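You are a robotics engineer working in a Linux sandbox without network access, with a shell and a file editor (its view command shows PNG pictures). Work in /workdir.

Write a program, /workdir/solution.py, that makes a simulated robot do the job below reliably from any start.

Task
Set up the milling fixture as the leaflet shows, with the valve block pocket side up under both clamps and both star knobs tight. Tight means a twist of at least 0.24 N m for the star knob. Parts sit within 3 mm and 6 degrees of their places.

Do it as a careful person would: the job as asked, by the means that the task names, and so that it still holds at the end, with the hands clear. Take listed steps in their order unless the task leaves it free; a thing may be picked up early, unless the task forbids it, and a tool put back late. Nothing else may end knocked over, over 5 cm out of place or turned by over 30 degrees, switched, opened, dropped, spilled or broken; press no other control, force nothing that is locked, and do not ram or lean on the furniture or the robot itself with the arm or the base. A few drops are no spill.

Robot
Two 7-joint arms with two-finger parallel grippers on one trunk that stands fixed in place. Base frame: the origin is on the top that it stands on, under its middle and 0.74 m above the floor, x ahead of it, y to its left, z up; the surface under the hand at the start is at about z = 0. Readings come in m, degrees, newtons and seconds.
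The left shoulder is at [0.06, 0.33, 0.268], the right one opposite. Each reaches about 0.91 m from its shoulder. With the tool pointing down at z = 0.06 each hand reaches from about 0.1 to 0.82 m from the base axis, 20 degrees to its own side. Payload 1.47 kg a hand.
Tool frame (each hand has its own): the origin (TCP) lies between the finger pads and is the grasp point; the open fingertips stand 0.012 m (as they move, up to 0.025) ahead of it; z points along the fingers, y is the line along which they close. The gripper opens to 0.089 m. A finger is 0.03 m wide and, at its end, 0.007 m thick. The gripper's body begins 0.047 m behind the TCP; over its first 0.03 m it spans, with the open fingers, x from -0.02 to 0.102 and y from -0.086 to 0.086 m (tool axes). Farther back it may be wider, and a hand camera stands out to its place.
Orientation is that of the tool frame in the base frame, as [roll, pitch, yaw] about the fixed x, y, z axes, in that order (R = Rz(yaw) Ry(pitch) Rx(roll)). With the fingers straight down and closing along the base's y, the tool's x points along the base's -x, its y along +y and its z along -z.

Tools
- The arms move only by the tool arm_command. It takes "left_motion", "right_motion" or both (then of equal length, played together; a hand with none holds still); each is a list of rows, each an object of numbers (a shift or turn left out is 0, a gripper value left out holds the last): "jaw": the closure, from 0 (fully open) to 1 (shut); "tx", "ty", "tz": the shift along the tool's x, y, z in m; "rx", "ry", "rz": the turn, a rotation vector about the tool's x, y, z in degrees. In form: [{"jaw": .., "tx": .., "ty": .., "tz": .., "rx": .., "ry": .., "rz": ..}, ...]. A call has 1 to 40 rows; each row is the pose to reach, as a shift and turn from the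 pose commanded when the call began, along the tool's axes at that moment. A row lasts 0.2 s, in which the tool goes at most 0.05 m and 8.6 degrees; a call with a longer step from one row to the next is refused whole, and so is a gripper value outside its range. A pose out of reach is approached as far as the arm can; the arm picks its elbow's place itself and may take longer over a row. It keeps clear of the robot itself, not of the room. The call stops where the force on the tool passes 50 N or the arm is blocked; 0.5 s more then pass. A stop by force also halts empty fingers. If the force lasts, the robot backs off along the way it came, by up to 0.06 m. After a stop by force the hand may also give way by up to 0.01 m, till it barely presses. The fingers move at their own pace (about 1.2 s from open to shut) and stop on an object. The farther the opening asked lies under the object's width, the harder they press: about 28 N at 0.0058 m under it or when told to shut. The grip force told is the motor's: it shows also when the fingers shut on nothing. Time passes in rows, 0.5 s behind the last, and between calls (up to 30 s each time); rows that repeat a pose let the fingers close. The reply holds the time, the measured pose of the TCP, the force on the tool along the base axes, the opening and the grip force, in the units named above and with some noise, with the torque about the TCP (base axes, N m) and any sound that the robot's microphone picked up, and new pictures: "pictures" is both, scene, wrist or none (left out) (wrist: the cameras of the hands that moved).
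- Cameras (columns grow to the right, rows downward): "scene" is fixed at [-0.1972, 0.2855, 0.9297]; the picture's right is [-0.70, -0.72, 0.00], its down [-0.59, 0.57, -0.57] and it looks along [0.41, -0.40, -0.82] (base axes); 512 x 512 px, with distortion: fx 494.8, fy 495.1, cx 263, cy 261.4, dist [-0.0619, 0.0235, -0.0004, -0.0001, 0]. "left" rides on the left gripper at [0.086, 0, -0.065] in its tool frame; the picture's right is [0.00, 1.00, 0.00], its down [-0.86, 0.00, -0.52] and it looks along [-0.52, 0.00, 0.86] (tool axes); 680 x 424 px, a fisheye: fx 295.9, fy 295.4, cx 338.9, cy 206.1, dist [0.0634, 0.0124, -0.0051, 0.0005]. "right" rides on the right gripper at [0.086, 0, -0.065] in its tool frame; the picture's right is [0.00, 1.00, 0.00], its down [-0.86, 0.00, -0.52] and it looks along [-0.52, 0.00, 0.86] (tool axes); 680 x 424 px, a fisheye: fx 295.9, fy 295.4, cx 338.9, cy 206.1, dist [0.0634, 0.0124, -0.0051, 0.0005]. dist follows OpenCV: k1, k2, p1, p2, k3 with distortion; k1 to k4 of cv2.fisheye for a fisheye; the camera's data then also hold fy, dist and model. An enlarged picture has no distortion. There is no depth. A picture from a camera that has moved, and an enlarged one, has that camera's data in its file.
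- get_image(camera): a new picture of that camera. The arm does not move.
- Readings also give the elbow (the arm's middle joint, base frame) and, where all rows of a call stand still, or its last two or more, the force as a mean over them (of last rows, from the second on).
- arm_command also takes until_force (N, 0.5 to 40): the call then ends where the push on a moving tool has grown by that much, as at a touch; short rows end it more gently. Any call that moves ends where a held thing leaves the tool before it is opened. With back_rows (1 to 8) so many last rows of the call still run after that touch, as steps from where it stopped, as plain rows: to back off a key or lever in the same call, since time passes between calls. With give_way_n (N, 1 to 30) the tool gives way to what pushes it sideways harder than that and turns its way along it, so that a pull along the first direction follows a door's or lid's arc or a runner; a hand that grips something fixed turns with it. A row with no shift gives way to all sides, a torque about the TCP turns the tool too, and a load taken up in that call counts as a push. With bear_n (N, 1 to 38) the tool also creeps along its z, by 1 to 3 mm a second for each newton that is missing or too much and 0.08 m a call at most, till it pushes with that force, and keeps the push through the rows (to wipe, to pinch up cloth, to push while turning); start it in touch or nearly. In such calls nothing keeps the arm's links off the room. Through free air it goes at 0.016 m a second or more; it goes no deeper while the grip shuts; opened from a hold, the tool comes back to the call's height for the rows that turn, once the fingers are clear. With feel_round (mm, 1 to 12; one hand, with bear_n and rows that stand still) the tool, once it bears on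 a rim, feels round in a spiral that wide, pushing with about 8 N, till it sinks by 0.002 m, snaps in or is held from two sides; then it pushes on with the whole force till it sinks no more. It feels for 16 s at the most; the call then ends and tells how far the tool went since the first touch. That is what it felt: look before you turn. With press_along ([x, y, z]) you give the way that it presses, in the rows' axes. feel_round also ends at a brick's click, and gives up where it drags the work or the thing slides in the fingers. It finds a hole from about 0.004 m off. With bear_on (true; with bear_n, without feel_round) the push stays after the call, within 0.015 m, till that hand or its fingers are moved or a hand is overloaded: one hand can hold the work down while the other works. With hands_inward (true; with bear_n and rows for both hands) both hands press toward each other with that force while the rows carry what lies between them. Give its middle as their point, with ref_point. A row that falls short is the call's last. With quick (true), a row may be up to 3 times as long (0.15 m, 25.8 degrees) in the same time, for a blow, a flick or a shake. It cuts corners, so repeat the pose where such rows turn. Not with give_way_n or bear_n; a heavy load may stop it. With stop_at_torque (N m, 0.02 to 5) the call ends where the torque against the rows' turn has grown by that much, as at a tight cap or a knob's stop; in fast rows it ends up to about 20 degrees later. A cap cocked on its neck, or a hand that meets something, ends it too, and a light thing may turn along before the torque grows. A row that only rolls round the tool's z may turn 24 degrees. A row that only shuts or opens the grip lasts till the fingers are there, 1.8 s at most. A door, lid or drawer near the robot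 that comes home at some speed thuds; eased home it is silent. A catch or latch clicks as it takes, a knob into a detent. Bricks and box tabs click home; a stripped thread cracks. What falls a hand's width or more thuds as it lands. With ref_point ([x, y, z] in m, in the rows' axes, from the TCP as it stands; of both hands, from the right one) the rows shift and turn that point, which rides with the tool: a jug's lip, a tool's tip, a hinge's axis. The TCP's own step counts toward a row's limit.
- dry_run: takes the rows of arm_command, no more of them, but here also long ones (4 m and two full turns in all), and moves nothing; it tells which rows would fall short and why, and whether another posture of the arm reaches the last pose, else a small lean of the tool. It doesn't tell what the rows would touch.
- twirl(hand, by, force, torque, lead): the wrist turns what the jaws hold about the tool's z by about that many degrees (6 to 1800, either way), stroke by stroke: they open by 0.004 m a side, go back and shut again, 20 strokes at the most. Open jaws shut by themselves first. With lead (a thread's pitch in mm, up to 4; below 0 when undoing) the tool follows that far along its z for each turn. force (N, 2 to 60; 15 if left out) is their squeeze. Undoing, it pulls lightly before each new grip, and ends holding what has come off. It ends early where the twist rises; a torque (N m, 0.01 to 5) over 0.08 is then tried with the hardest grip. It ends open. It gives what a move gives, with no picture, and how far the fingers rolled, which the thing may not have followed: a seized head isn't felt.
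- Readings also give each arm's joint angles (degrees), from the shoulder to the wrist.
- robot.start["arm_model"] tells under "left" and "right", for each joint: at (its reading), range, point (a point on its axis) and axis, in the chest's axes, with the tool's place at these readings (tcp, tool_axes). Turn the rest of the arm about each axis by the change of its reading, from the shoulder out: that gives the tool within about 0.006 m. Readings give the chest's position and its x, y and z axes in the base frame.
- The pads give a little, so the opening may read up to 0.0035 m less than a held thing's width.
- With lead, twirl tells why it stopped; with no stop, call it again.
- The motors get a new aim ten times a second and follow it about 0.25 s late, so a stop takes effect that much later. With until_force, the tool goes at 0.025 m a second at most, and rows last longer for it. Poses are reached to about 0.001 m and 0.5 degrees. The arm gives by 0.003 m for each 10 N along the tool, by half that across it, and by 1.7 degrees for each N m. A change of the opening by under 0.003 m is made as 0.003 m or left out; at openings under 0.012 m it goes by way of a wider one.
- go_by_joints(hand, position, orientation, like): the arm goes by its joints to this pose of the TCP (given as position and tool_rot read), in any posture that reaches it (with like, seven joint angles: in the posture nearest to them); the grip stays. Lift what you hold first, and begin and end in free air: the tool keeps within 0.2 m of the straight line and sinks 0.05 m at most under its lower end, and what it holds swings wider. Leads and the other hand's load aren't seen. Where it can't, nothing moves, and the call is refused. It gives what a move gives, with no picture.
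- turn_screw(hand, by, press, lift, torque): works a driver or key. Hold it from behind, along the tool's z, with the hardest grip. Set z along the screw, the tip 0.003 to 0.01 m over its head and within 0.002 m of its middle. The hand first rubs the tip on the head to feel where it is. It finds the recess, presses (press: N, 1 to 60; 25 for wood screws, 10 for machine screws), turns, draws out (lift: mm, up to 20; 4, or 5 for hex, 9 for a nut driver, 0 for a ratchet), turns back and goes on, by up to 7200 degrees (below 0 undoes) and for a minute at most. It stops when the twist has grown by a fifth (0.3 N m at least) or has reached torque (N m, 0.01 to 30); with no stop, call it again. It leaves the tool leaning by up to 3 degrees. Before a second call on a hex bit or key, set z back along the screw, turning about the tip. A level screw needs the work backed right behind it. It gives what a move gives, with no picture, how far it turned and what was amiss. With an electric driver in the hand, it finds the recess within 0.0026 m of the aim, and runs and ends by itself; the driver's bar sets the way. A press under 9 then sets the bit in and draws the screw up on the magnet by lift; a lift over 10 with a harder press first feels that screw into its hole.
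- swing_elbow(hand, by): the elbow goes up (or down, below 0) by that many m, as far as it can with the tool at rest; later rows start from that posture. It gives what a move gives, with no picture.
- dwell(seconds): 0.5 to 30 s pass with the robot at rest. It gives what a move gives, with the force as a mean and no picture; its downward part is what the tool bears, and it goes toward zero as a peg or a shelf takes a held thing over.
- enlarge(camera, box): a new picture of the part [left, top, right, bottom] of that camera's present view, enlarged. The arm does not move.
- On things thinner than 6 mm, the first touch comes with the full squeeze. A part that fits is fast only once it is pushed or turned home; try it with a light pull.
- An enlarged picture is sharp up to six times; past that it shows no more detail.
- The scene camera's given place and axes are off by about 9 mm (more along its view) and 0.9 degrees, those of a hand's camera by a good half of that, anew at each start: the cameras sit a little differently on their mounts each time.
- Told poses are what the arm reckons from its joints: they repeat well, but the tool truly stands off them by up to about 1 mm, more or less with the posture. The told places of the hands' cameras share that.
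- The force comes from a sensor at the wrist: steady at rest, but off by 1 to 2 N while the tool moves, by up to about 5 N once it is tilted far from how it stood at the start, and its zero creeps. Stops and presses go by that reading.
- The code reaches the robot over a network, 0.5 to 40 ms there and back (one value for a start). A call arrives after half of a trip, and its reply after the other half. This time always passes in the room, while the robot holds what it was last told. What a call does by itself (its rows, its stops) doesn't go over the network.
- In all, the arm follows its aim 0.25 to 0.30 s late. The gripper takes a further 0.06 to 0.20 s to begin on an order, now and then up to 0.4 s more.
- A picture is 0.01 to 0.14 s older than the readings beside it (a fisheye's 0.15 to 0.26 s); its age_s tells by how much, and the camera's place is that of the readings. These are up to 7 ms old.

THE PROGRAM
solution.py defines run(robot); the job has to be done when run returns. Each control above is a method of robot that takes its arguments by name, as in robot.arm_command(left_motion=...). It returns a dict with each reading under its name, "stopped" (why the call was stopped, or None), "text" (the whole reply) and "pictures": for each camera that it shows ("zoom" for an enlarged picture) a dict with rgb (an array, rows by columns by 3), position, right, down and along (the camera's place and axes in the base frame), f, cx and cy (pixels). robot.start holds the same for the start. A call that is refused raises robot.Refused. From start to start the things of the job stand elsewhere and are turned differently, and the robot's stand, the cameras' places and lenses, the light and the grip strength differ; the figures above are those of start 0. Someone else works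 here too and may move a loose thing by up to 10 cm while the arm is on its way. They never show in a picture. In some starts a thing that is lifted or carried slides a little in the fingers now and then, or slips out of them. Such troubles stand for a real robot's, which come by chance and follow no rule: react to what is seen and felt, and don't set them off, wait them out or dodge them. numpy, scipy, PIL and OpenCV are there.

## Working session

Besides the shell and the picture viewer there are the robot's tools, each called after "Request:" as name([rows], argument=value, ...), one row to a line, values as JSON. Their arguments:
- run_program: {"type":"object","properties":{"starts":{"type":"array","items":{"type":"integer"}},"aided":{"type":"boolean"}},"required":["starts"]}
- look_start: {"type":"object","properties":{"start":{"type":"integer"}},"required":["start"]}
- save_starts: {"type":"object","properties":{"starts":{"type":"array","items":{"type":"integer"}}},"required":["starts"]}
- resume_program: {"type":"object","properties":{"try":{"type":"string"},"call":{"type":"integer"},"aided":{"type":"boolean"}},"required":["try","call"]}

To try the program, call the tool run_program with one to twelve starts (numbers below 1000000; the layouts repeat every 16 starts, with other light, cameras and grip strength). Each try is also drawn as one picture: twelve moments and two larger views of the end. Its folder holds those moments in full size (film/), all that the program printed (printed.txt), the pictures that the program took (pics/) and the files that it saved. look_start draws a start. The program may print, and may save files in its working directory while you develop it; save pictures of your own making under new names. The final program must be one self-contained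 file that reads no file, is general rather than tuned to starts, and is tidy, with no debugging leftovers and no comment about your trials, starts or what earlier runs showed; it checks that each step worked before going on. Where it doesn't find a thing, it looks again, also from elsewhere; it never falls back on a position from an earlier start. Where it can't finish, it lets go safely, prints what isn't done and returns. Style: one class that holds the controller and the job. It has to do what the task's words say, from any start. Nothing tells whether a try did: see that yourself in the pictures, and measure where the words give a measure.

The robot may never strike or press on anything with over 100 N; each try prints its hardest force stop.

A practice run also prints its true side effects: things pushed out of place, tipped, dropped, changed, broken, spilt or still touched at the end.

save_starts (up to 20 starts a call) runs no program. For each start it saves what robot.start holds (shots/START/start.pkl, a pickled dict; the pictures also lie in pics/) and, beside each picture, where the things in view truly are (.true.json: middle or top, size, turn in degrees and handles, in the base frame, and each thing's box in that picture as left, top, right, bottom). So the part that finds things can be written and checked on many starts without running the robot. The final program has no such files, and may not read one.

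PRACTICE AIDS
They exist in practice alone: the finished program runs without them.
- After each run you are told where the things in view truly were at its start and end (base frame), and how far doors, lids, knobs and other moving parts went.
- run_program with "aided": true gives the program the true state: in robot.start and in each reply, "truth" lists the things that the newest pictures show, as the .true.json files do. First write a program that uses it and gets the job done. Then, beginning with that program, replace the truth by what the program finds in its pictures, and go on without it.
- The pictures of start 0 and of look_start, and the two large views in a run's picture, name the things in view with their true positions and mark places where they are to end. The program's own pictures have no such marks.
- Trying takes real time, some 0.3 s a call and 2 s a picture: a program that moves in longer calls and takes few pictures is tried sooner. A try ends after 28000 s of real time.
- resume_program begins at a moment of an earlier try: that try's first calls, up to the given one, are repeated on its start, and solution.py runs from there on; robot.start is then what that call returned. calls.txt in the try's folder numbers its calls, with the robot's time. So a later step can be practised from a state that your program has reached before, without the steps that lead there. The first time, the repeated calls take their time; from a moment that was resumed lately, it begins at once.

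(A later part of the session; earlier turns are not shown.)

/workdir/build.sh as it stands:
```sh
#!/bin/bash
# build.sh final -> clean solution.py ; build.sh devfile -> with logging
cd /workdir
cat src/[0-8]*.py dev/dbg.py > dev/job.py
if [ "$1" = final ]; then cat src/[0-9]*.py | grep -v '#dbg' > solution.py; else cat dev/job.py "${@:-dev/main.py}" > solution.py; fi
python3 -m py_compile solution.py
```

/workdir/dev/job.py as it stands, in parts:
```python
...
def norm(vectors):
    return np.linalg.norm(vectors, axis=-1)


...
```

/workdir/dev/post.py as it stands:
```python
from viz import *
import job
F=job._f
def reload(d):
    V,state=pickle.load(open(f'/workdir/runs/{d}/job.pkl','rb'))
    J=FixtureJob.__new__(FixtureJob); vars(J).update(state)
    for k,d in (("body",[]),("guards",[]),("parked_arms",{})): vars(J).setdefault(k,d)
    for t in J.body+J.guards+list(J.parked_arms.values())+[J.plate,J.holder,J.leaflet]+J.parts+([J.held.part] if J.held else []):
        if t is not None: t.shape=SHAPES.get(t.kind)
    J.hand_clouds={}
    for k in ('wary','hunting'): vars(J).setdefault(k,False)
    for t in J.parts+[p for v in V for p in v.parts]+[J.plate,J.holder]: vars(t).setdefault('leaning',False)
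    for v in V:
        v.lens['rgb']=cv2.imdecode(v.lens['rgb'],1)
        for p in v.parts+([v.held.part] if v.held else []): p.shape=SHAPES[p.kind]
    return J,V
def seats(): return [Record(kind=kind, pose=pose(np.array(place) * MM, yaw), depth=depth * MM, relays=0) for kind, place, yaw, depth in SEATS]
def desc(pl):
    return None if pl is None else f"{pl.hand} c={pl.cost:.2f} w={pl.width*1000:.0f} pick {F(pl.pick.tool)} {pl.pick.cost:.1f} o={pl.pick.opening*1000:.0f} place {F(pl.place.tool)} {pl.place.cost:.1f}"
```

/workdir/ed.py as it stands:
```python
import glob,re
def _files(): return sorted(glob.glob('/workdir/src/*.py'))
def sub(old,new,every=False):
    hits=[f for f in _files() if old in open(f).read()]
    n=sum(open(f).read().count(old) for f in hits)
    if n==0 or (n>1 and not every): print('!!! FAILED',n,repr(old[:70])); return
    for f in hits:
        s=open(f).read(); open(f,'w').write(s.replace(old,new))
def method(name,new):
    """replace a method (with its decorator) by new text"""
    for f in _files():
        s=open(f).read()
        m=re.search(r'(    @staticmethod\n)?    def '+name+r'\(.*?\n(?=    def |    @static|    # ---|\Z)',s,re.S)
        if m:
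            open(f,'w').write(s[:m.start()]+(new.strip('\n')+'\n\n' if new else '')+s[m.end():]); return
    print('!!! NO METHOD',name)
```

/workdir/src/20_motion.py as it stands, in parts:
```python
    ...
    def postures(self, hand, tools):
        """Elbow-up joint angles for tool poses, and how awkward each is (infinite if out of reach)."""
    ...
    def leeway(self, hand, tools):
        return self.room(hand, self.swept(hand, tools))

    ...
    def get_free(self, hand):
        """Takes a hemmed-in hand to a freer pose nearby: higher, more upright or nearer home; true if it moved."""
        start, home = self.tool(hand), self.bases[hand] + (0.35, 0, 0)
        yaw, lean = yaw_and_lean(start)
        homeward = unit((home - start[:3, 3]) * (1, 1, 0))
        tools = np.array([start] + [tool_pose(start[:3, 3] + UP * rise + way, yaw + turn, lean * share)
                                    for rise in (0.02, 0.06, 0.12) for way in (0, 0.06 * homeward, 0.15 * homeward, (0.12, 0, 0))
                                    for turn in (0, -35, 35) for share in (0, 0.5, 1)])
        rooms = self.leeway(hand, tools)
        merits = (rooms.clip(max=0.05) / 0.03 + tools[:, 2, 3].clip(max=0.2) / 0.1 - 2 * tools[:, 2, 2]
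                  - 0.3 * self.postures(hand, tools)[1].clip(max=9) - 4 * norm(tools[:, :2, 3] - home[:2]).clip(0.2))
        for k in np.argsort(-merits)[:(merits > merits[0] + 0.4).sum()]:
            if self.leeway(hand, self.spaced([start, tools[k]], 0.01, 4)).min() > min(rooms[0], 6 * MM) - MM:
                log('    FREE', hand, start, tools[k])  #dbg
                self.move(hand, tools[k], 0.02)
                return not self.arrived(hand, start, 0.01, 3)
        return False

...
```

```bash
cd /workdir && cat src/60_handle.py
```

```text
    # ------------------------------------------------------------------------------------- handling

    def check_hold(self, hand):
        """Raises Slipped, with the place, if the fingers have lost the part that they held."""
        held = self.held
        if held and held.hand == hand:
            if self.state["stopped"]:
                self.state = self.robot.dwell(seconds=0.5)
            if self.gap(hand) < held.gap - 4 * MM:
                self.held = None
                self.forget(held.part)
                place = apply(self.tool(hand) @ held.in_hand, held.part.shape.middle)
                self.set_gap(hand, self.gap(hand) + 6 * MM)
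                self.rise(hand, 0.04)
                raise Slipped(place)

    def feel_to(self, hand, tool, force, stride):
        """Goes to a pose unless something pushes back first; tells how far from the pose the tool ended."""
        stopped = self.follow(hand, [tool], stride, until_force=force)  #dbg
        log('    feel_to', (self.tool(hand)[:3, 3] - tool[:3, 3]) * 1000, stopped and stopped[:60], self.state[hand + "_wrist_force"])  #dbg
        return norm(self.tool(hand)[:3, 3] - tool[:3, 3])  #dbg
        self.follow(hand, [tool], stride, until_force=force)
        return norm(self.tool(hand)[:3, 3] - tool[:3, 3])

    def rise(self, hand, height):
        return self.move(hand, shifted(self.tool(hand), UP * height), 0.008)

    def stand_off(self, hand, tool, part, opening):
        """The pose, back along the fingers from a grasp, at which they are clear of the part and its neighbours."""
        tools = [backed(tool, way) for way in np.arange(0.025, 0.09, 0.005)]
        ahead = apply(inverse(tool) @ part.pose, part.shape.hull)[:, 2].min()
        clear = (self.clearance(hand, tools, opening)[0] > 0.012) & (np.arange(0.025, 0.09, 0.005) + ahead > fingertip(opening) + 0.012)
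        return tools[clear.argmax() if clear.any() else 6]

    def close_up(self, hand, part, frame, margin, more=()):
        """An enlarged picture of a part at a pose, with a margin round it."""
        points = apply(frame, part.shape.hull)[:, None] + margin * np.r_[np.eye(3), -np.eye(3)]
        return self.photograph(hand, np.concatenate([points.reshape(-1, 3), *more]))

    def lift_off(self, height):
        """Lifts the gripped part with a limited pull; false, with the part given up, if it is stuck.

        A knob on its stud that withstands a light pull has caught the thread, and stays gripped where it is.
        """
        held, tool = self.held, self.tool(self.held.hand)
        on_stud = held.part.kind == "knob" and held.part.stowed
        held.part.stowed = held.part.leaning = False
        if self.feel_to(held.hand, shifted(tool, UP * height), 8 if on_stud else 25, (1.5 if on_stud else 4) * MM) > 5 * MM:
            self.move(held.hand, tool, 4 * MM)
            held.threaded = on_stud
            self.held = held if on_stud else None
        return self.held is not None

    def pick(self, part, plan):
        """Takes a part as planned, after a last look from just before it; true if it is held."""
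        hand = plan.hand
        self.set_gap(hand, plan.opening)
        above = self.stand_off(hand, plan.tool, part, plan.opening)
        if not self.travel(hand, above):
            self.failures.append((hand, plan.tool))
            return False
        view = self.close_up(hand, part, part.pose, 0.01)
        others = [self.plate, self.holder] + self.parts
        frame = self.pinpoint([view], part, part.pose, others, 7 * MM)
        match = self.match(view, part, frame, others)
        log('  hover', frame, (apply(frame, part.shape.middle) - middle(part)) * 1000, match)  #dbg
        snap('hover', self, view, part, frame)  #dbg
        again = any(norm(tool[:3, 3] - plan.tool[:3, 3]) < 0.04 for _, tool in self.failures)
        if match.score < (0.45 if again else 0.6):
            self.phantoms += [(part.kind, middle(part))] * again
            self.failures.append((hand, plan.tool))
            self.forget(part)
            return False
        tool, above = (frame @ inverse(part.pose) @ one for one in (plan.tool, above))
        part.pose = frame
        self.move(hand, backed(above, -6 * MM), exact=True)
        if self.feel_to(hand, tool, 5, 5 * MM) < 2.5 * MM:
            self.move(hand, tool, exact=True)
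            self.set_gap(hand, 0)
            log('  grip', self.gap(hand), plan.width, self.state[hand + "_grip_force"], self.state[hand + "_wrist_force"])  #dbg
            if abs(self.gap(hand) - plan.width) < 2.5 * MM:
                miss = (inverse(self.tool(hand)) @ tool)[:3, 3] * (1, 0, 1)
                self.held = Record(hand=hand, part=part, gap=self.gap(hand), in_hand=shifted(plan.in_hand, miss),
                                   contact=plan.contact, threaded=False)
                if self.lift_off(plan.lift):
                    return True
            self.set_gap(hand, plan.opening)
            self.phantoms += [(part.kind, middle(part))] * again
            self.forget(part)
        self.move(hand, above, 0.01)
        self.failures.append((hand, plan.tool))
        return False

    def nudge(self, part, plan):
        """Pushes a part along the bench as planned; it then has to be found anew."""
        hand = plan.hand
        self.set_gap(hand, 0)
        if self.travel(hand, shifted(plan.tool, UP * 0.04)):
            self.move(hand, shifted(plan.tool, UP * 0.035), exact=True)
            if self.feel_to(hand, plan.tool, 5, 3 * MM) < 2.5 * MM:
                self.feel_to(hand, shifted(plan.tool, plan.way), 8, 3 * MM)
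                self.move(hand, shifted(self.tool(hand), -unit(plan.way) * 4 * MM), 3 * MM)
                part.pose = shifted(part.pose, self.tool(hand)[:3, 3] - plan.tool[:3, 3])
            self.rise(hand, 0.04)
            self.forget(part)
        self.failures.append((hand, plan.tool))

    def measure_hold(self, views):
        """Finds how the held part truly sits between the pads; false if it takes another picture to tell.

        Of two pictures with different backgrounds, poses far from the expected one are tried too.
        """
        held, pivot, others = self.held, pose(self.held.contact), [self.plate] + self.parts

        def moved(in_hand, values):
            return pivot @ twist(values) @ inverse(pivot) @ in_hand

        def surprise(in_hand):
            change = untwist(inverse(pivot) @ in_hand @ inverse(held.in_hand) @ pivot)
            return 0.012 * norm(change[:3]) / MM + 0.004 * np.degrees(norm(change[3:]))

        def fitted(rough, shift, turn):
            spread = np.r_[np.array([shift, 0.6, shift]) * MM, np.radians([0.4, turn, 0.4])]
            in_hand = moved(rough, self.settle(views, held.part, lambda values: [view.tool @ moved(rough, values) for view in views],
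                                               spread, others))
            scores = [self.match(view, held.part, view.tool @ in_hand, others).score for view in views]
            return np.mean(scores) - surprise(in_hand), in_hand

        fits = [fitted(held.in_hand, 0.9, 1.5)]
        for view in views if len(views) > 1 else ():
            for way, span, turns in ((self.camera(view)[:3, 1], 3 * MM, range(-4, 5, 2)), (UP, 0.012, range(-60, 61, 4))):
                frames = [view.tool @ moved(held.in_hand, (0, 0, 0, 0, turn, 0)) for turn in np.radians(turns)]
                found = self.sweep(view, held.part, frames, (way, view.tool[:3, 1] * 2 * MM / span), span, others, span / 15)
                found = [(score, inverse(view.tool) @ frame) for score, frame in found]
                found.sort(key=lambda entry: surprise(entry[1]) - entry[0])
                fits += [fitted(rough, 1.5, 3) for _, rough in found[:3]]
        score, in_hand = max(fits, key=lambda fit: fit[0])
        log('  in hand' + ' again' * (len(views) > 1), untwist(inverse(pivot) @ in_hand @ inverse(held.in_hand) @ pivot) * np.r_[[1000] * 3, [57.3] * 3], score, fits[0][0])  #dbg
        snap('hold', self, views[-1], held.part, views[-1].tool @ in_hand)  #dbg
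        if score < (0.62 if len(views) == 1 else 0.33):
            return False
        held.in_hand = in_hand
        return True

    def present(self, goal):
        """Brings the held part over the best pose of a goal and measures it there; gives the choice, or None."""
        held = self.held
        for _ in range(5):
            choice = self.plan_place(goal)
            log('  place', choice)  #dbg
            if choice is None:
                break
            if not self.travel(held.hand, shifted(choice.tool, UP * goal.lift)):
                self.failures.append((held.hand, choice.tool))
                continue
            mouth = choice.target @ pose(held.part.shape.middle)
            mouth = np.r_[mouth[:2, 3], apply(choice.target, held.part.shape.hull)[:, 2].min() + goal.lift - HOVER]
            choice.view = self.close_up(held.hand, held.part, self.tool(held.hand) @ held.in_hand, 0.008, [mouth + ring(0.014, 0)])
            before = held.in_hand
            if not self.measure_hold([choice.view]):
                self.rise(held.hand, 0.025)
                self.measure_hold([choice.view, self.close_up(held.hand, held.part, self.tool(held.hand) @ before, 0.012)])
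            change = untwist(held.in_hand @ inverse(before))
            if norm(change[:3]) < 4 * MM and norm(change[3:]) < np.radians(5):
                return choice
        return None

    def release(self, opening, frame):
        """Lets go of the held part, which then rests at the given pose, and draws the hand clear of it."""
        held, self.held = self.held, None
        held.part.pose = frame
        self.set_gap(held.hand, opening)
        self.move(held.hand, self.stand_off(held.hand, self.tool(held.hand), held.part, opening), 0.008)

    def put_down(self, goal):
        """Sets the held part on the bench, or topples it there; false if no pose of the goal can be reached."""
        hand, part = self.held.hand, self.held.part
        for last in (False, False, True):
            choice = self.present(goal)
            if choice is None:
                return False
            tool = choice.target @ inverse(self.held.in_hand)
            self.move(hand, shifted(tool, UP * (goal.lift - 3 * MM)), 0.008, exact=True)
            self.feel_to(hand, shifted(tool, -UP * 4 * MM), 3, 1.5 * MM)
            if last or self.tool(hand)[2, 3] - tool[2, 3] < 4 * MM:
                break
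            self.rise(hand, goal.lift)
            goal.costs = goal.costs + 9 * (norm(goal.frames[:, :3, 3] - choice.target[:3, 3]) < 0.06)
        self.release(choice.opening, choice.target)
        if goal.topples:
            self.forget(part)
        return True

    def in_seat(self, view, part, target, depth):
        """A part's pose in line with its seat as a view shows it, and how well that matches."""
        others = [self.plate] + self.parts
        frames = [shifted(target, UP * rise) @ pose(yaw=yaw) for rise in np.arange(-1 * MM, depth + 3 * MM, 0.7 * MM)
                  for yaw in (range(0, 60, 4) if part.kind == "knob" else (0,))]
        frames.sort(key=lambda frame: -self.match(view, part, frame, others).score)
        frames = [self.refine([view], part, frame, (0.6, 0.6, 1.5, 0.5, 0.5, 3), others) for frame in frames[:len(frames) // 40 + 3]]
        match, frame = max(((self.match(view, part, frame, others), frame) for frame in frames), key=lambda fit: fit[0].score)
        log('  seating', (apply(frame, part.shape.middle) - apply(target, part.shape.middle)) * 1000, match)  #dbg
        snap('seat', self, view, part, frame)  #dbg
        return Record(frame=frame, rise=frame[2, 3] - target[2, 3], score=match.score * min(1, match.share / 0.3))

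    def seating(self, hand, part, target, depth):
        """How a part sits in its seat, from a new picture taken where the hand is."""
        view = self.close_up(hand, part, target, 0.008, [apply(target, part.shape.hull) + UP * depth])
        return self.in_seat(view, part, target, depth)

    def check_seat(self, seat):
        """Looks from two sides whether a stray part has got into a seat, wholly or part of the way; gives it or None."""
        part = self.thing(seat.kind, self.plate.pose @ seat.pose)
        points = np.concatenate([apply(part.pose, part.shape.hull) + shift for shift in (-0.008, 0.008, UP * seat.depth)])
        found, yaws = [], []
        for _ in range(2):
            view = self.look_from(self.unlike(self.viewpoints(middle(part), 0.2, 35), yaws), points)
            if view:
                yaws.append(yaw_and_lean(view.tool)[0])
                found.append(self.in_seat(view, part, self.plates[view.hand] @ seat.pose, seat.depth))
        rises = [fit.rise for fit in found]
        if not found or np.mean([fit.score for fit in found]) < 0.6 or np.ptp(rises) > 2.5 * MM:
            return None
        part.pose, part.stowed = found[-1].frame, True
        part.seated = np.mean(rises) < SEAT_TOLERANCE and part.kind != "knob"
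        self.parts.append(part)
        return part

    def twirl(self, hand, way):
        """Turns the knob between the jaws some turns in (1) or out (-1); true if the twist rose to the full torque."""
        self.state = self.robot.twirl(hand=hand, by=1800 * way, force=20, torque=KNOB_TORQUE * (1 if way > 0 else 2),
                                      lead=KNOB_PITCH * way)
        log('    twirl', self.state["clock"], self.tool(hand), self.gap(hand), self.state["text"].split("chest axes")[-1][50:].replace("\n", "|"))  #dbg
        return "rose to the torque" in (self.state["stopped"] or "")

    def screw_down(self, hand, part, target, seat):
        """Runs a knob that sits on its stud down till it is tight; false if it came off, or jammed and was undone."""
        held, self.held = self.held, None
        part.pose = target
        for _ in range(8):
            tight = self.twirl(hand, 1)
            fit = self.seating(hand, part, target, seat.depth)
            if fit.score < 0.5:
                break
            part.pose = fit.frame
            if tight and fit.rise < 1.5 * MM:
                return True
            yaw = heading(fit.frame[:3, 0])
            yaw += 60 * round(wrap(yaw_and_lean(self.tool(hand))[0] - yaw) / 60)
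            self.move(hand, tool_pose(fit.frame[:3, 3] + UP * held.in_hand[2, 3], yaw), 4 * MM, exact=True)
            if tight:
                self.twirl(hand, -1)
                if abs(self.gap(hand) - held.gap) < 3 * MM:
                    self.held = held
                    return False
        self.forget(part)
        return False

    def press_in(self, hand, part, target, seat):
        """Lets go of a part once it is seen or felt to be home; true if it then still sits there."""
        short = (self.tool(hand) @ self.held.in_hand @ pose(part.shape.middle))[2, 3] - apply(target, part.shape.middle)[2]
        fit = self.seating(hand, part, target, seat.depth)
        if (fit.rise if fit.score > 0.6 else max(short, -short - 4 * MM)) > SEAT_TOLERANCE:
            return False
        self.release(self.held.opening, target)
        fit = self.seating(hand, part, target, seat.depth)
        if fit.score > 0.5 and fit.rise < SEAT_TOLERANCE:
            return True
        self.forget(part)
        return False

    def lower(self, goal):
        """Brings the held part down into its seat, feeling for it if need be; gives the seat's pose, or None."""
        hand, choice = self.held.hand, self.present(goal)
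        if choice is None:
            return None
        plate = self.refine([choice.view], self.plate, self.plates[hand], (1.2, 1.2, 0, 0, 0, 0), self.parts)
        log('  plate', (plate[:3, 3] - self.plates[hand][:3, 3]) * 1000, self.match(choice.view, self.plate, plate, self.parts))  #dbg
        target = plate @ inverse(self.plate.pose) @ choice.target
        tool = target @ inverse(self.held.in_hand)
        self.held.opening = choice.opening
        self.move(hand, shifted(tool, UP * (goal.seat.depth + 4 * MM)), 0.01, exact=True)
        self.feel_to(hand, shifted(tool, -UP * 5 * MM), 10, 1.5 * MM)
        if self.tool(hand)[2, 3] - tool[2, 3] > 1.5 * MM:
            self.command(hand, [{}] * 3, bear_n=12, feel_round=4, press_along=(-self.tool(hand)[2, :3]).tolist())
            log('    feel', (self.tool(hand)[:3, 3] - tool[:3, 3]) * 1000, self.state["text"].split("chest axes")[-1][50:].replace("\n", "|"))  #dbg
            self.check_hold(hand)
        return target

    def insert(self, goal):
        """Sets the held part into its seat and lets go; true if it is then seen to sit there."""
        held, seat = self.held, goal.seat
        for _ in range(3):
            target = self.plates[held.hand] @ seat.pose if held.threaded else self.lower(goal)
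            if target is None:
                break
            held.part.seated = (self.screw_down if seat.kind == "knob" else self.press_in)(held.hand, held.part, target, seat)
            tool, held.threaded = target @ inverse(held.in_hand), False
            way_up = max(0.01, tool[2, 3] + goal.lift - self.tool(held.hand)[2, 3])
            if self.held and not self.lift_off(way_up):
                self.set_gap(held.hand, held.opening)
                self.forget(held.part)
            if self.held is None:
                self.rise(held.hand, way_up)
                break
            self.failures.append((held.hand, tool))
        return held.part.seated
```

```bash
cd /workdir && cat src/70_job.py src/99_run.py
```

```text
    # -------------------------------------------------------------------------------------- the job

    def plan_way_clear(self, part, seat):
        """A loose neighbour that keeps the hand from a part, with a plan to move it away; or None."""
        near = [other for other in self.loose() if other is not part and norm(middle(other) - middle(part)) < 0.14]
        parts, self.parts = self.parts, [other for other in self.parts if not any(other is one for one in near)]
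        helps = near and self.plan(part, self.bench_goal(part, seat, self.rests_ahead(part)[-1]), 12.0)
        self.parts = parts
        if helps:
            cloud = apply(helps.tool, np.concatenate(self.hand_points(helps.opening)))
            for other in sorted(near, key=lambda other: distance(other.shape.solids, apply(inverse(other.pose), cloud)).min()):
                plan = self.plan(other, self.bench_goal(other, seat, self.rests_ahead(other)[-1], middle(part)), 12.0)
                log('  BLOCKER', other.kind, other.pose, plan and plan.tool)  #dbg
                if plan:
                    return other, plan
        return None

    def next_move(self, seat):
        """The nearest loose part that suits a seat and can be grasped, with its plan; else a move that frees one."""
        place = (self.plate.pose @ seat.pose)[:3, 3]
        wanted = sorted(self.loose(seat.kind), key=lambda part: norm(middle(part) - place))
        if not wanted:
            raise Unfinished(f"no {seat.kind} was found")
        for part in wanted:
            plan = self.plan_next(part, seat)
            log(self.state["clock"], seat.kind, part.pose, plan and (plan.hand, 'direct' if plan.goal.seat else 'RELAY', plan.cost, plan.tool, plan.opening, plan.in_hand))  #dbg
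            if plan:
                return part, plan
        for part in wanted:
            move = self.plan_way_clear(part, seat) or (part, self.plan_nudge(part))
            log('  NUDGE?', move[1])  #dbg
            if move[1]:
                return move
        raise Unfinished(f"the {seat.kind} cannot be grasped where it lies")

    def set_aside(self, seat):
        """Puts the held part on the bench, in any way that it rests; if need be, it falls the last millimetres."""
        part = self.held.part
        for drop in (0, 0.006, 0.015):
            for rest in ((0, 0), (90, 0), (180, 0), (90, 90), (45, 0)):
                goal = self.bench_goal(part, seat, rest)
                goal.frames[:, 2, 3] += drop
                goal.topples = drop > 0 or rest != (0, 0)
                if self.put_down(goal):
                    return
        raise Unfinished(f"the {part.kind} could not be put down")

    def plan_ahead(self, seats):
        """A part that the fixture would hem in before its turn, with a plan to move it away and its seat; or None."""
        parts, built = self.parts, [self.thing(seat.kind, self.plate.pose @ seat.pose) for seat in seats]
        for part in self.loose():
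            if overlap(part, self.plate) > -0.1:
                last = max(k for k, seat in enumerate(seats) if seat.kind == part.kind)
                goal = self.bench_goal(part, seats[last], self.rests_ahead(part)[-1])
                self.parts = [part] + built[:last]
                later = self.plan(part, goal, 12.0)
                self.parts = parts
                if later is None or later.cost > 7:
                    limit = later.cost - 2 if later else 12.0
                    plan = self.plan(part, goal, limit) or self.plan(part, goal, limit, thorough=True)
                    log('  AHEAD', part.kind, part.pose, later and later.cost, plan and (plan.cost, plan.hand, plan.tool))  #dbg
                    if plan:
                        return part, plan, seats[last]
        return None

    def carry_out(self, part, plan, seat):
        """Makes a planned move, and looks for what gets lost in it; true if the seat is then filled."""
        try:
            if plan.goal is None:
                self.nudge(part, plan)
            elif self.pick(part, plan):
                if plan.goal.seat is None:
                    seat.relays += 1
                    self.put_down(plan.goal)
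                elif self.insert(plan.goal):
                    return True
                if self.held:
                    self.set_aside(seat)
            focus = middle(part)
        except Slipped as slip:
            focus = slip.args[0]
            log('  SLIPPED', self.state["clock"], focus)  #dbg
        for reach in (0.02, np.inf):
            if seat.kind in self.missing() and norm((focus - (self.plate.pose @ seat.pose)[:3, 3])[:2]) < reach:
                part = self.check_seat(seat)
                if part and part.seated:
                    return True
            self.find_missing(focus, (0.09, 0.09))
        return False

    def fill(self, seat):
        """Brings a part of the right kind into a seat."""
        if not any(self.carry_out(*self.next_move(seat), seat) for _ in range(14)):
            raise Unfinished(f"the {seat.kind} would not go into its seat")

    def find_missing(self, focus, spread):
        """Searches till no part is missing; if that fails, the places taken for phantoms count again."""
        if self.missing():
            self.search(focus, np.array(spread))
        if self.missing():
            self.phantoms = []

    def withdraw(self):
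        """Sets down what a hand still holds, and takes both hands clear of the work."""
        if self.held:
            hand = self.held.hand
            try:
                self.feel_to(hand, shifted(self.tool(hand), -UP * self.tool(hand)[2, 3]), 3, 5 * MM)
                self.release(min(FULL_GAP, self.held.gap + 0.012), self.tool(hand) @ self.held.in_hand)
            except Slipped:
                print("A part has slipped from the hand.")
        for hand in HANDS:
            self.park(hand)

    def run(self):
        seats = [Record(kind=kind, pose=pose(np.array(place) * MM, yaw), depth=depth * MM, relays=0)
                 for kind, place, yaw, depth in SEATS]
        try:
            self.survey()
            for _ in range(2):
                self.find_missing(self.plate.pose[:3, 3], (0.2, 0.3))
                self.hunting = True
            for part in self.parts: log('found', part.kind, part.pose, part.merit)  #dbg
            for _ in range(5):
                move = self.plan_ahead(seats)
                if move is None:
                    break
                self.carry_out(*move)
            while seats:
                self.fill(seats[0])
                seats.pop(0)
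            print("The fixture is set up and both knobs are tight.")
        except (Unfinished, self.robot.Refused) as reason:
            print(f"Not done: {reason}. Still to be fitted: {', '.join(seat.kind for seat in seats)}.")
        self.withdraw()


def run(robot):
    FixtureJob(robot).run()
```

```bash
cd /workdir && cat > tmp/e.py <<'E'
from ed import *
sub('''                                    for rise in (0.02, 0.06, 0.12) for way in (0, 0.06 * homeward, 0.15 * homeward, (0.12, 0, 0))
                                    for turn in (0, -35, 35) for share in (0, 0.5, 1)])
        rooms = self.leeway(hand, tools)
        merits = (rooms.clip(max=0.05) / 0.03 + tools[:, 2, 3].clip(max=0.2) / 0.1 - 2 * tools[:, 2, 2]
                  - 0.3 * self.postures(hand, tools)[1].clip(max=9) - 4 * norm(tools[:, :2, 3] - home[:2]).clip(0.2))
''','''                                    for way in (0, 0.06 * homeward, 0.15 * homeward, (0.12, 0, 0))
                                    for rise in (0.01, 0.06, 0.12) for turn in (0, -35, 35) for share in (0, 0.5, 1)])
        rooms = self.leeway(hand, tools)
        merits = (rooms.clip(max=0.05) / 0.03 - 2 * tools[:, 2, 2] - 0.3 * self.postures(hand, tools)[1].clip(max=9)
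                  - 10 * np.abs(tools[:, 2, 3] - 0.26).clip(0.06) - 4 * norm(tools[:, :2, 3] - home[:2]).clip(0.2))
''')
E
PYTHONPATH=. python3 tmp/e.py && ./build.sh && cd dev && timeout 550 python3 t33.py 029_start43 028_start0 029_start32 | cut -c1-300 | awk 'NR%3==1'; cd ..; cat dev/drop.py dev/seed.py; ls runs/028_start13 | head -80 | tr '\n' ' '; grep -n -E "SLIPPED|seating|FORCED|DROP" runs/028_start13/log.txt | tail -12 | cut -c1-200;  grep -n -E "SLIPPED|seating|FORCED|DROP" runs/028_start4/log.txt | tail -12 | cut -c1-200
```

```text
029_start43 right <[ 59.  110.6 187.2] yaw 45.2 lean -10.0> <[  60.  -109.1  194.9] yaw 0.0 lean 0.0> ['none', '<[152.5  -6.7 247.2] yaw 80.2 lean 0.0>', 'route'] 1
029_start43 left <[  11.  -132.1  194.4] yaw -135.0 lean -0.1> <[ 354.  -305.3  196. ] yaw -120.0 lean 10.0> ['none', '<[ 131.  -132.1  314.4] yaw -170.0 lean 0.0>', 'route'] 1
029_start43 left <[  11.  -132.1  194.4] yaw -135.0 lean -0.1> <[ 275.1 -233.8  183.2] yaw -120.0 lean 31.0> ['none', '<[ 131.  -132.1  314.4] yaw -170.0 lean 0.0>', 'route'] 1
029_start43 left <[ 370.3 -313.   195.2] yaw -105.1 lean 10.1> <[-129.8  659.1  340. ] yaw 74.6 lean 0.0> ['route'] 0
028_start0 right <[334.4  66.3 106.5] yaw -59.9 lean 69.0> <[-130.1 -659.2  340. ] yaw 130.0 lean 0.0> ['route'] 1
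028_start0 right <[320.6  91.  148.5] yaw -59.9 lean 69.1> <[-130.1 -659.2  340. ] yaw -120.0 lean 0.0> ['none', '<[351.7 -55.7 208.5] yaw -24.9 lean -0.0>', 'route'] 1
028_start0 right <[320.6  91.  148.5] yaw -59.9 lean 69.1> <[347.9   6.6  83.2] yaw 150.0 lean -30.0> ['none', '<[351.7 -55.7 208.5] yaw -24.9 lean -0.0>', 'route'] 1
029_start32 right <[476.8 230.6  44.7] yaw 0.0 lean 54.8> <[-130.3 -659.   340. ] yaw 130.0 lean 0.0> ['route'] 1
029_start32 right <[181.   38.8 174.1] yaw 70.4 lean -30.3> <[170.8 101.5  64.8] yaw 160.0 lean -40.0> ['none', '<[260.1 -88.7 234.1] yaw 35.4 lean -0.0>', 'route'] 1


def tamper(J):
    rng = np.random.default_rng(int(abs(J.state['left_position'][0] * 1e4 + J.state['right_position'][1] * 1e4)) + SEED)
    st = Record(held=None, u=None, done=set(), goal=None)
    command, by_joints, pick, search = J.command, J.by_joints, J.pick, J.search
    def pick2(part, plan):
        st.u = None
        ok = pick(part, plan)
        key = (part.kind, sum(p.seated for p in J.parts))
        if ok and key not in st.done and plan.goal.seat:
            st.done.add(key)
            if rng.random() < ODDS.get(part.kind, 0.4):
                st.u, st.a, st.b = rng.uniform(0.1, 0.97), plan.tool[:2, 3], plan.place.tool[:2, 3]
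        return ok
    def past(p): return norm(p[:2] - st.a) / (norm(p[:2] - st.a) + norm(p[:2] - st.b) + 1e-9) > st.u
    def command2(hand, rows, **o):
        if st.u is not None and J.held and 'tx' in rows[0]:
            t = J.tool(hand)
            k = next((k for k, r in enumerate(rows) if past(apply(t, (r['tx'], r['ty'], r['tz'])))), None)
            if k is not None:
                st.u = None; jaw = 1 - (J.held.gap + 0.008) / FULL_GAP
                rows = [dict(r, jaw=jaw) if i >= k else r for i, r in enumerate(rows[:k + 3])]
                command(hand, rows, **o); command(hand, [{}] * 2); log('  DROP', J.held.part.kind, J.tool(hand))
                J.set_gap(hand, 0); return None
        return command(hand, rows, **o)
    def by_joints2(hand, tool, angles):
        r = by_joints(hand, tool, angles)
        if st.u is not None and J.held and past(J.tool(hand)[:3, 3]):
            st.u = None; log('  DROP', J.held.part.kind, J.tool(hand))
            J.set_gap(hand, J.held.gap + 0.008); command(hand, [{}] * 2); J.set_gap(hand, 0); J.check_hold(hand)
        return r
    def search2(*a, **k):
        kinds = J.missing()
        if len(kinds) < 4:
            for t in J.robot.get_image(camera='scene').get('truth', []):
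                if any(kind.split()[-1] in t['name'] and kind.split()[0] in t['name'] for kind in kinds): log('   TRUTH', t['name'], np.array(t['centre']) * 1000, 'tilt', t.get('tilt'), 'yaw', t.get('yaw'))
        search(*a, **k); log('   SEARCHED', J.state['clock'], J.missing())
    J.command, J.by_joints, J.pick, J.search = command2, by_joints2, pick2, search2
SEED = 2
ODDS = {'block': 0.7, 'ball': 0.9, 'thin pin': 0.0, 'thick pin': 0.0, 'button': 0.0, 'post': 0.2, 'clamp': 0.6, 'washer': 0.8, 'knob': 0.8}
calls.txt film film.png hang.txt job.pkl log.txt pics printed.txt s000_hover.jpg s001_hold.jpg s002_seat.jpg s003_seat.jpg s004_hover.jpg s005_hover.jpg s006_hold.jpg s007_hover.jpg s008_hold.jpg s009_hover.jpg s010_hold.jpg s011_seat.jpg s012_seat.jpg s013_hover.jpg s014_hold.jpg s015_seat.jpg s016_seat.jpg s017_hover.jpg s018_hover.jpg s019_hold.jpg s020_seat.jpg s021_seat.jpg s022_hover.jpg s023_hold.jpg s024_seat.jpg s025_seat.jpg s026_hover.jpg s027_seat.jpg s028_seat.jpg s029_hover.jpg s030_hold.jpg s031_seat.jpg s032_seat.jpg s033_hover.jpg s034_hold.jpg s035_hold.jpg s036_seat.jpg s037_seat.jpg s038_hover.jpg s039_hover.jpg s040_hold.jpg s041_hover.jpg s042_hold.jpg s043_seat.jpg s044_seat.jpg s045_hover.jpg s046_hover.jpg s047_hold.jpg s048_seat.jpg s049_seat.jpg s050_hover.jpg s051_hold.jpg s052_seat.jpg s053_seat.jpg s054_hover.jpg s055_seat.jpg s056_seat.jpg s057_hover.jpg s058_hold.jpg s059_seat.jpg s060_seat.jpg s061_hover.jpg s062_seat.jpg s063_seat.jpg s064_seat.jpg s065_seat.jpg solution.py 858:  DROP washer <[281.5 -66.2 136.7] yaw -60.1 lean -0.2>
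859:  SLIPPED 1391 [ 0.2814 -0.0658  0.1134]
861:  seating [0.3209 0.1327 0.1099] {score=0.1616 share=0.9469 length=160.4}
864:  seating [-0.0775 -0.0312  1.4504] {score=0.144 share=0.9491 length=160.7}
909:  seating [ 0.1038 -0.4174  1.415 ] {score=0.8608 share=0.9469 length=163.7}
912:  seating [ 0.0167 -0.2371  1.2626] {score=0.9162 share=0.9507 length=182.8}
922:  DROP washer <[ 282.  -234.2  138.2] yaw 19.9 lean 0.4>
923:  SLIPPED 1488 [ 0.2819 -0.2342  0.1134]
925:  seating [ 0.0366 -0.198   6.0361] {score=0.2153 share=0.9734 length=159.6}
928:  seating [0.1884 0.1341 1.0754] {score=0.1268 share=0.9495 length=158.7}
1026:  seating [-0.0702 -0.3077  6.9357] {score=0.3401 share=0.977 length=160.6}
1029:  seating [ 0.1658  0.0381 -0.4861] {score=0.1432 share=0.9036 length=151.3}
691:  seating [-0.1278 -0.0115 18.4278] {score=0.1803 share=1 length=275.5}
694:  seating [-0.1495  0.0883 25.2192] {score=0.3432 share=1 length=277.3}
722:  seating [-0.0067 -0.2612 27.048 ] {score=0.224 share=1 length=311.3}
725:  seating [ 0.2512 -0.0316 16.0211] {score=0.2574 share=1 length=311.4}
800:  seating [ 0.1887 -0.3814 20.3351] {score=0.1349 share=1 length=312.7}
803:  seating [-0.0262 -0.1234 17.4735] {score=0.03645 share=1 length=306.6}
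1076:  seating [ 0.1101 -0.2482 28.9559] {score=0.1356 share=1 length=309.8}
1079:  seating [ 0.1842 -0.0018 -1.6786] {score=0.03948 share=0.9801 length=306.3}
1126:  seating [ 0.1393 -0.1565 29.3387] {score=0.14 share=1 length=311}
1129:  seating [ 0.1272 -0.0585 -1.7208] {score=0.04157 share=0.9801 length=307.9}
1374:  seating [-0.0022  0.2302 -0.4362] {score=0.1252 share=0.9846 length=303.2}
1377:  seating [0.2654 0.0871 0.2513] {score=0.1358 share=0.9805 length=281}
```

```bash
cd /workdir && grep -h -B6 "SLIPPED" runs/029_start3[2356]/log.txt runs/027_start*/log.txt | grep -v "view" | cut -c1-170
```

```text
      [snap 4 ]
    feel_to [-0.2981 -0.001   0.8532] None (0.2, 0.4, 0.3)
  grip 0.0157 0.016 27.8 (-1.8, 0.5, 5.5)
    feel_to [ 0.4  1.6 -2. ] None (0, 0.3, -1)
  place {tool=<[252.8 -97.6  60. ] yaw -30.0 lean -10.0> cost=0.5196 index=24 opening=0.0277 target=<[248.6 -95.2  17. ] yaw -30.0 z [-0.    -0.001  1.   ]>}
    STOP 270.5 stopped in row 2 (right hand): the held thing left the tool; the commanded pose is now the measured one <[252.8 -97.3  91.2] yaw -29.9 lean -10.2>
  SLIPPED 274.3 [ 0.2486 -0.0948  0.0608]
--
      [snap 68 ]
    feel_to [-0.0376  0.2765 -0.5408] None (-0.5, -0.3, 0.8)
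  grip 0.0181 0.018 27.8 (-0.6, -0.2, 0.8)
    feel_to [-0.1 -0.6  0.4] None (-0.4, -0.2, -0.2)
  place {tool=<[ 284.5 -149.2   58.7] yaw -0.0 lean -10.0> cost=0.4844 index=27 opening=0.0301 target=<[ 286.6 -149.2   16.9] yaw -0.0 z [-0.    -0.001  1.   ]>}
    STOP 1433 stopped in row 5 (left hand): the held thing left the tool; the commanded pose is now the measured one <[ 185.1 -145.9  132.7] yaw 16.8 lean -10.1>
  SLIPPED 1437 [ 0.1875 -0.1453  0.1184]
--
      [snap 44 ]
    feel_to [-0.0622 -0.5899  0.3714] None (-1.7, 0.2, 0)
  grip 0.024 0.024 26.1 (-1.3, 0.4, 0.6)
    feel_to [-0.1  0.3 -0.2] None (-1.2, 0.2, -0.2)
  place {tool=<[279.6  34.8 104.8] yaw -49.7 lean 0.0> cost=0.1528 index=22 opening=0.036 target=<[279.4  35.1  78.1] yaw -49.7 z [-0.001 -0.     1.   ]>}
    STOP 742.7 stopped in row 5 (left hand): the held thing left the tool; the commanded pose is now the measured one <[ 335.  -202.3  145.5] yaw -63.2 lean 0.2>
  SLIPPED 746.5 [ 0.3352 -0.2023  0.1219]
--
  hover <[ 369. -244.    0.] yaw 0.0 z [-0. -0.  1.]> [0.4852 0.7428 0.0235] {score=0.8198 share=0.9338 length=179.2}
      [snap 45 ]
    feel_to [-0.317  -0.0321 -0.4198] None (-1.4, 0.6, 0.3)
  grip 0.024 0.024 25.8 (-1.3, 0.3, 0.3)
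    STOP 783.2 stopped in row 3 (left hand): the held thing left the tool; the commanded pose is now the measured one <[ 368.6 -244.6   39.5] yaw -139.9 lean 0.2>
  SLIPPED 788.1 [ 0.3683 -0.2446  0.0152]
--
    feel_to [-0.9702  0.4868 -0.1101] None (0.3, -1.5, -0.1)
  grip 0.0157 0.016 26.5 (0.2, -1.4, 0.1)
    feel_to [-0.3  0.4  0.1] None (0.4, -1.2, -0.2)
  place {tool=<[229.4 241.3  60.6] yaw -90.0 lean -40.0> cost=1.33 index=18 opening=0.0277 target=<[229.4 246.7  16.9] yaw -90.0 z [-0. -0.  1.]>}
    SOUND 388.9 arm_command heard: thud
    STOP 388.9 stopped in row 7 (left hand): the held thing left the tool; the commanded pose is now the measured one <[167.2  56.  130.7] yaw -24.5 lean -35.2>
  SLIPPED 392.7 [0.1639 0.0553 0.0992]
--
      [snap 21 ]
    feel_to [ 0.3512 -1.0463  0.4182] None (0.3, -0.3, -0.2)
  grip 0.0081 0.008 26.8 (2.6, -1.2, -0.4)
    feel_to [-1.  -0.2 -0.2] None (0.3, -0.2, -0.5)
  place {tool=<[220.1 271.4  61.4] yaw -50.0 lean -10.0> cost=1.052 index=22 opening=0.0201 target=<[217.4 274.7  15.9] yaw -50.0 z [-0. -0.  1.]>}
    STOP 562.9 stopped in row 16 (right hand): the held thing left the tool; the commanded pose is now the measured one <[235.2 266.7 107.6] yaw -50.1 lean -9.8>
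  SLIPPED 566.8 [0.2325 0.2699 0.0851]
--
      [snap 40 ]
    feel_to [-0.1767 -0.2792 -0.6679] None (-0.1, -0.2, -0.1)
  grip 0.0281 0.028 28.4 (-0.5, -0.1, 0.4)
    feel_to [ 0.1  0.2 -0.4] None (-0.4, 0.1, -1.8)
  place {tool=<[ 279.2 -156.1   95. ] yaw 90.0 lean -10.0> cost=0.3103 index=0 opening=0.0401 target=<[ 279.2 -160.9   65.8] yaw -90.0 z [0.001 0.    1.   ]>}
    STOP 738.6 stopped in row 6 (right hand): the held thing left the tool; the commanded pose is now the measured one <[252.4 -61.5 128.1] yaw 35.6 lean -8.7>
  SLIPPED 742.5 [ 0.2489 -0.0632  0.1051]
--
      [snap 28 ]
    feel_to [-0.6179 -0.0531  0.5998] None (0.3, -0.2, -0.1)
  grip 0.02 0.02 28.3 (0.2, -0.1, -0.1)
    feel_to [-0.2 -0.3  0.1] None (0, -0.4, -1.4)
  place {tool=<[278.5 163.2  61. ] yaw 90.2 lean -10.1> cost=0.3569 index=0 opening=0.032 target=<[278.5 166.2  16.9] yaw 90.2 z [0.001 0.001 1.   ]>}
    STOP 597.8 stopped in row 5 (right hand): the held thing left the tool; the commanded pose is now the measured one <[192.5  27.2 136.8] yaw 21.1 lean -9.6>
  SLIPPED 601.6 [0.1954 0.0286 0.1207]
--
      [snap 8 ]
    feel_to [-0.1775  0.4277 -0.3443] None (0.1, 0.1, 0.1)
  grip 0.0161 0.016 26 (0.1, 0.1, 0.2)
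    feel_to [-0.4 -0.5 -0.1] None (0, 0.1, -0.5)
  place {tool=<[299.2 304.1  57.3] yaw 90.0 lean -0.1> cost=0.5932 index=0 opening=0.0281 target=<[299.2 304.   16.9] yaw 90.0 z [-0.001  0.001  1.   ]>}
    STOP 302.8 stopped in row 7 (right hand): the held thing left the tool; the commanded pose is now the measured one <[377.  256.5 131.3] yaw 55.9 lean 0.1>
  SLIPPED 306.4 [0.3771 0.2563 0.1035]
--
      [snap 50 ]
    feel_to [ 0.2905 -0.2562 -0.4003] None (0.4, -0.1, 0.3)
  grip 0.0239 0.024 25.6 (0.1, 0.2, 0.2)
    feel_to [0.  0.8 0.2] None (0.1, 0.1, -0.2)
  place {tool=<[285.7 330.3 105.3] yaw -40.0 lean 0.1> cost=0.647 index=23 opening=0.0359 target=<[281.2 334.1  77.8] yaw -40.0 z [-0.001  0.001  1.   ]>}
    STOP 874.3 stopped in row 4 (right hand): the held thing left the tool; the commanded pose is now the measured one <[292.9  95.1 127.9] yaw 42.6 lean -0.3>
  SLIPPED 878.1 [0.2884 0.0909 0.1033]
```

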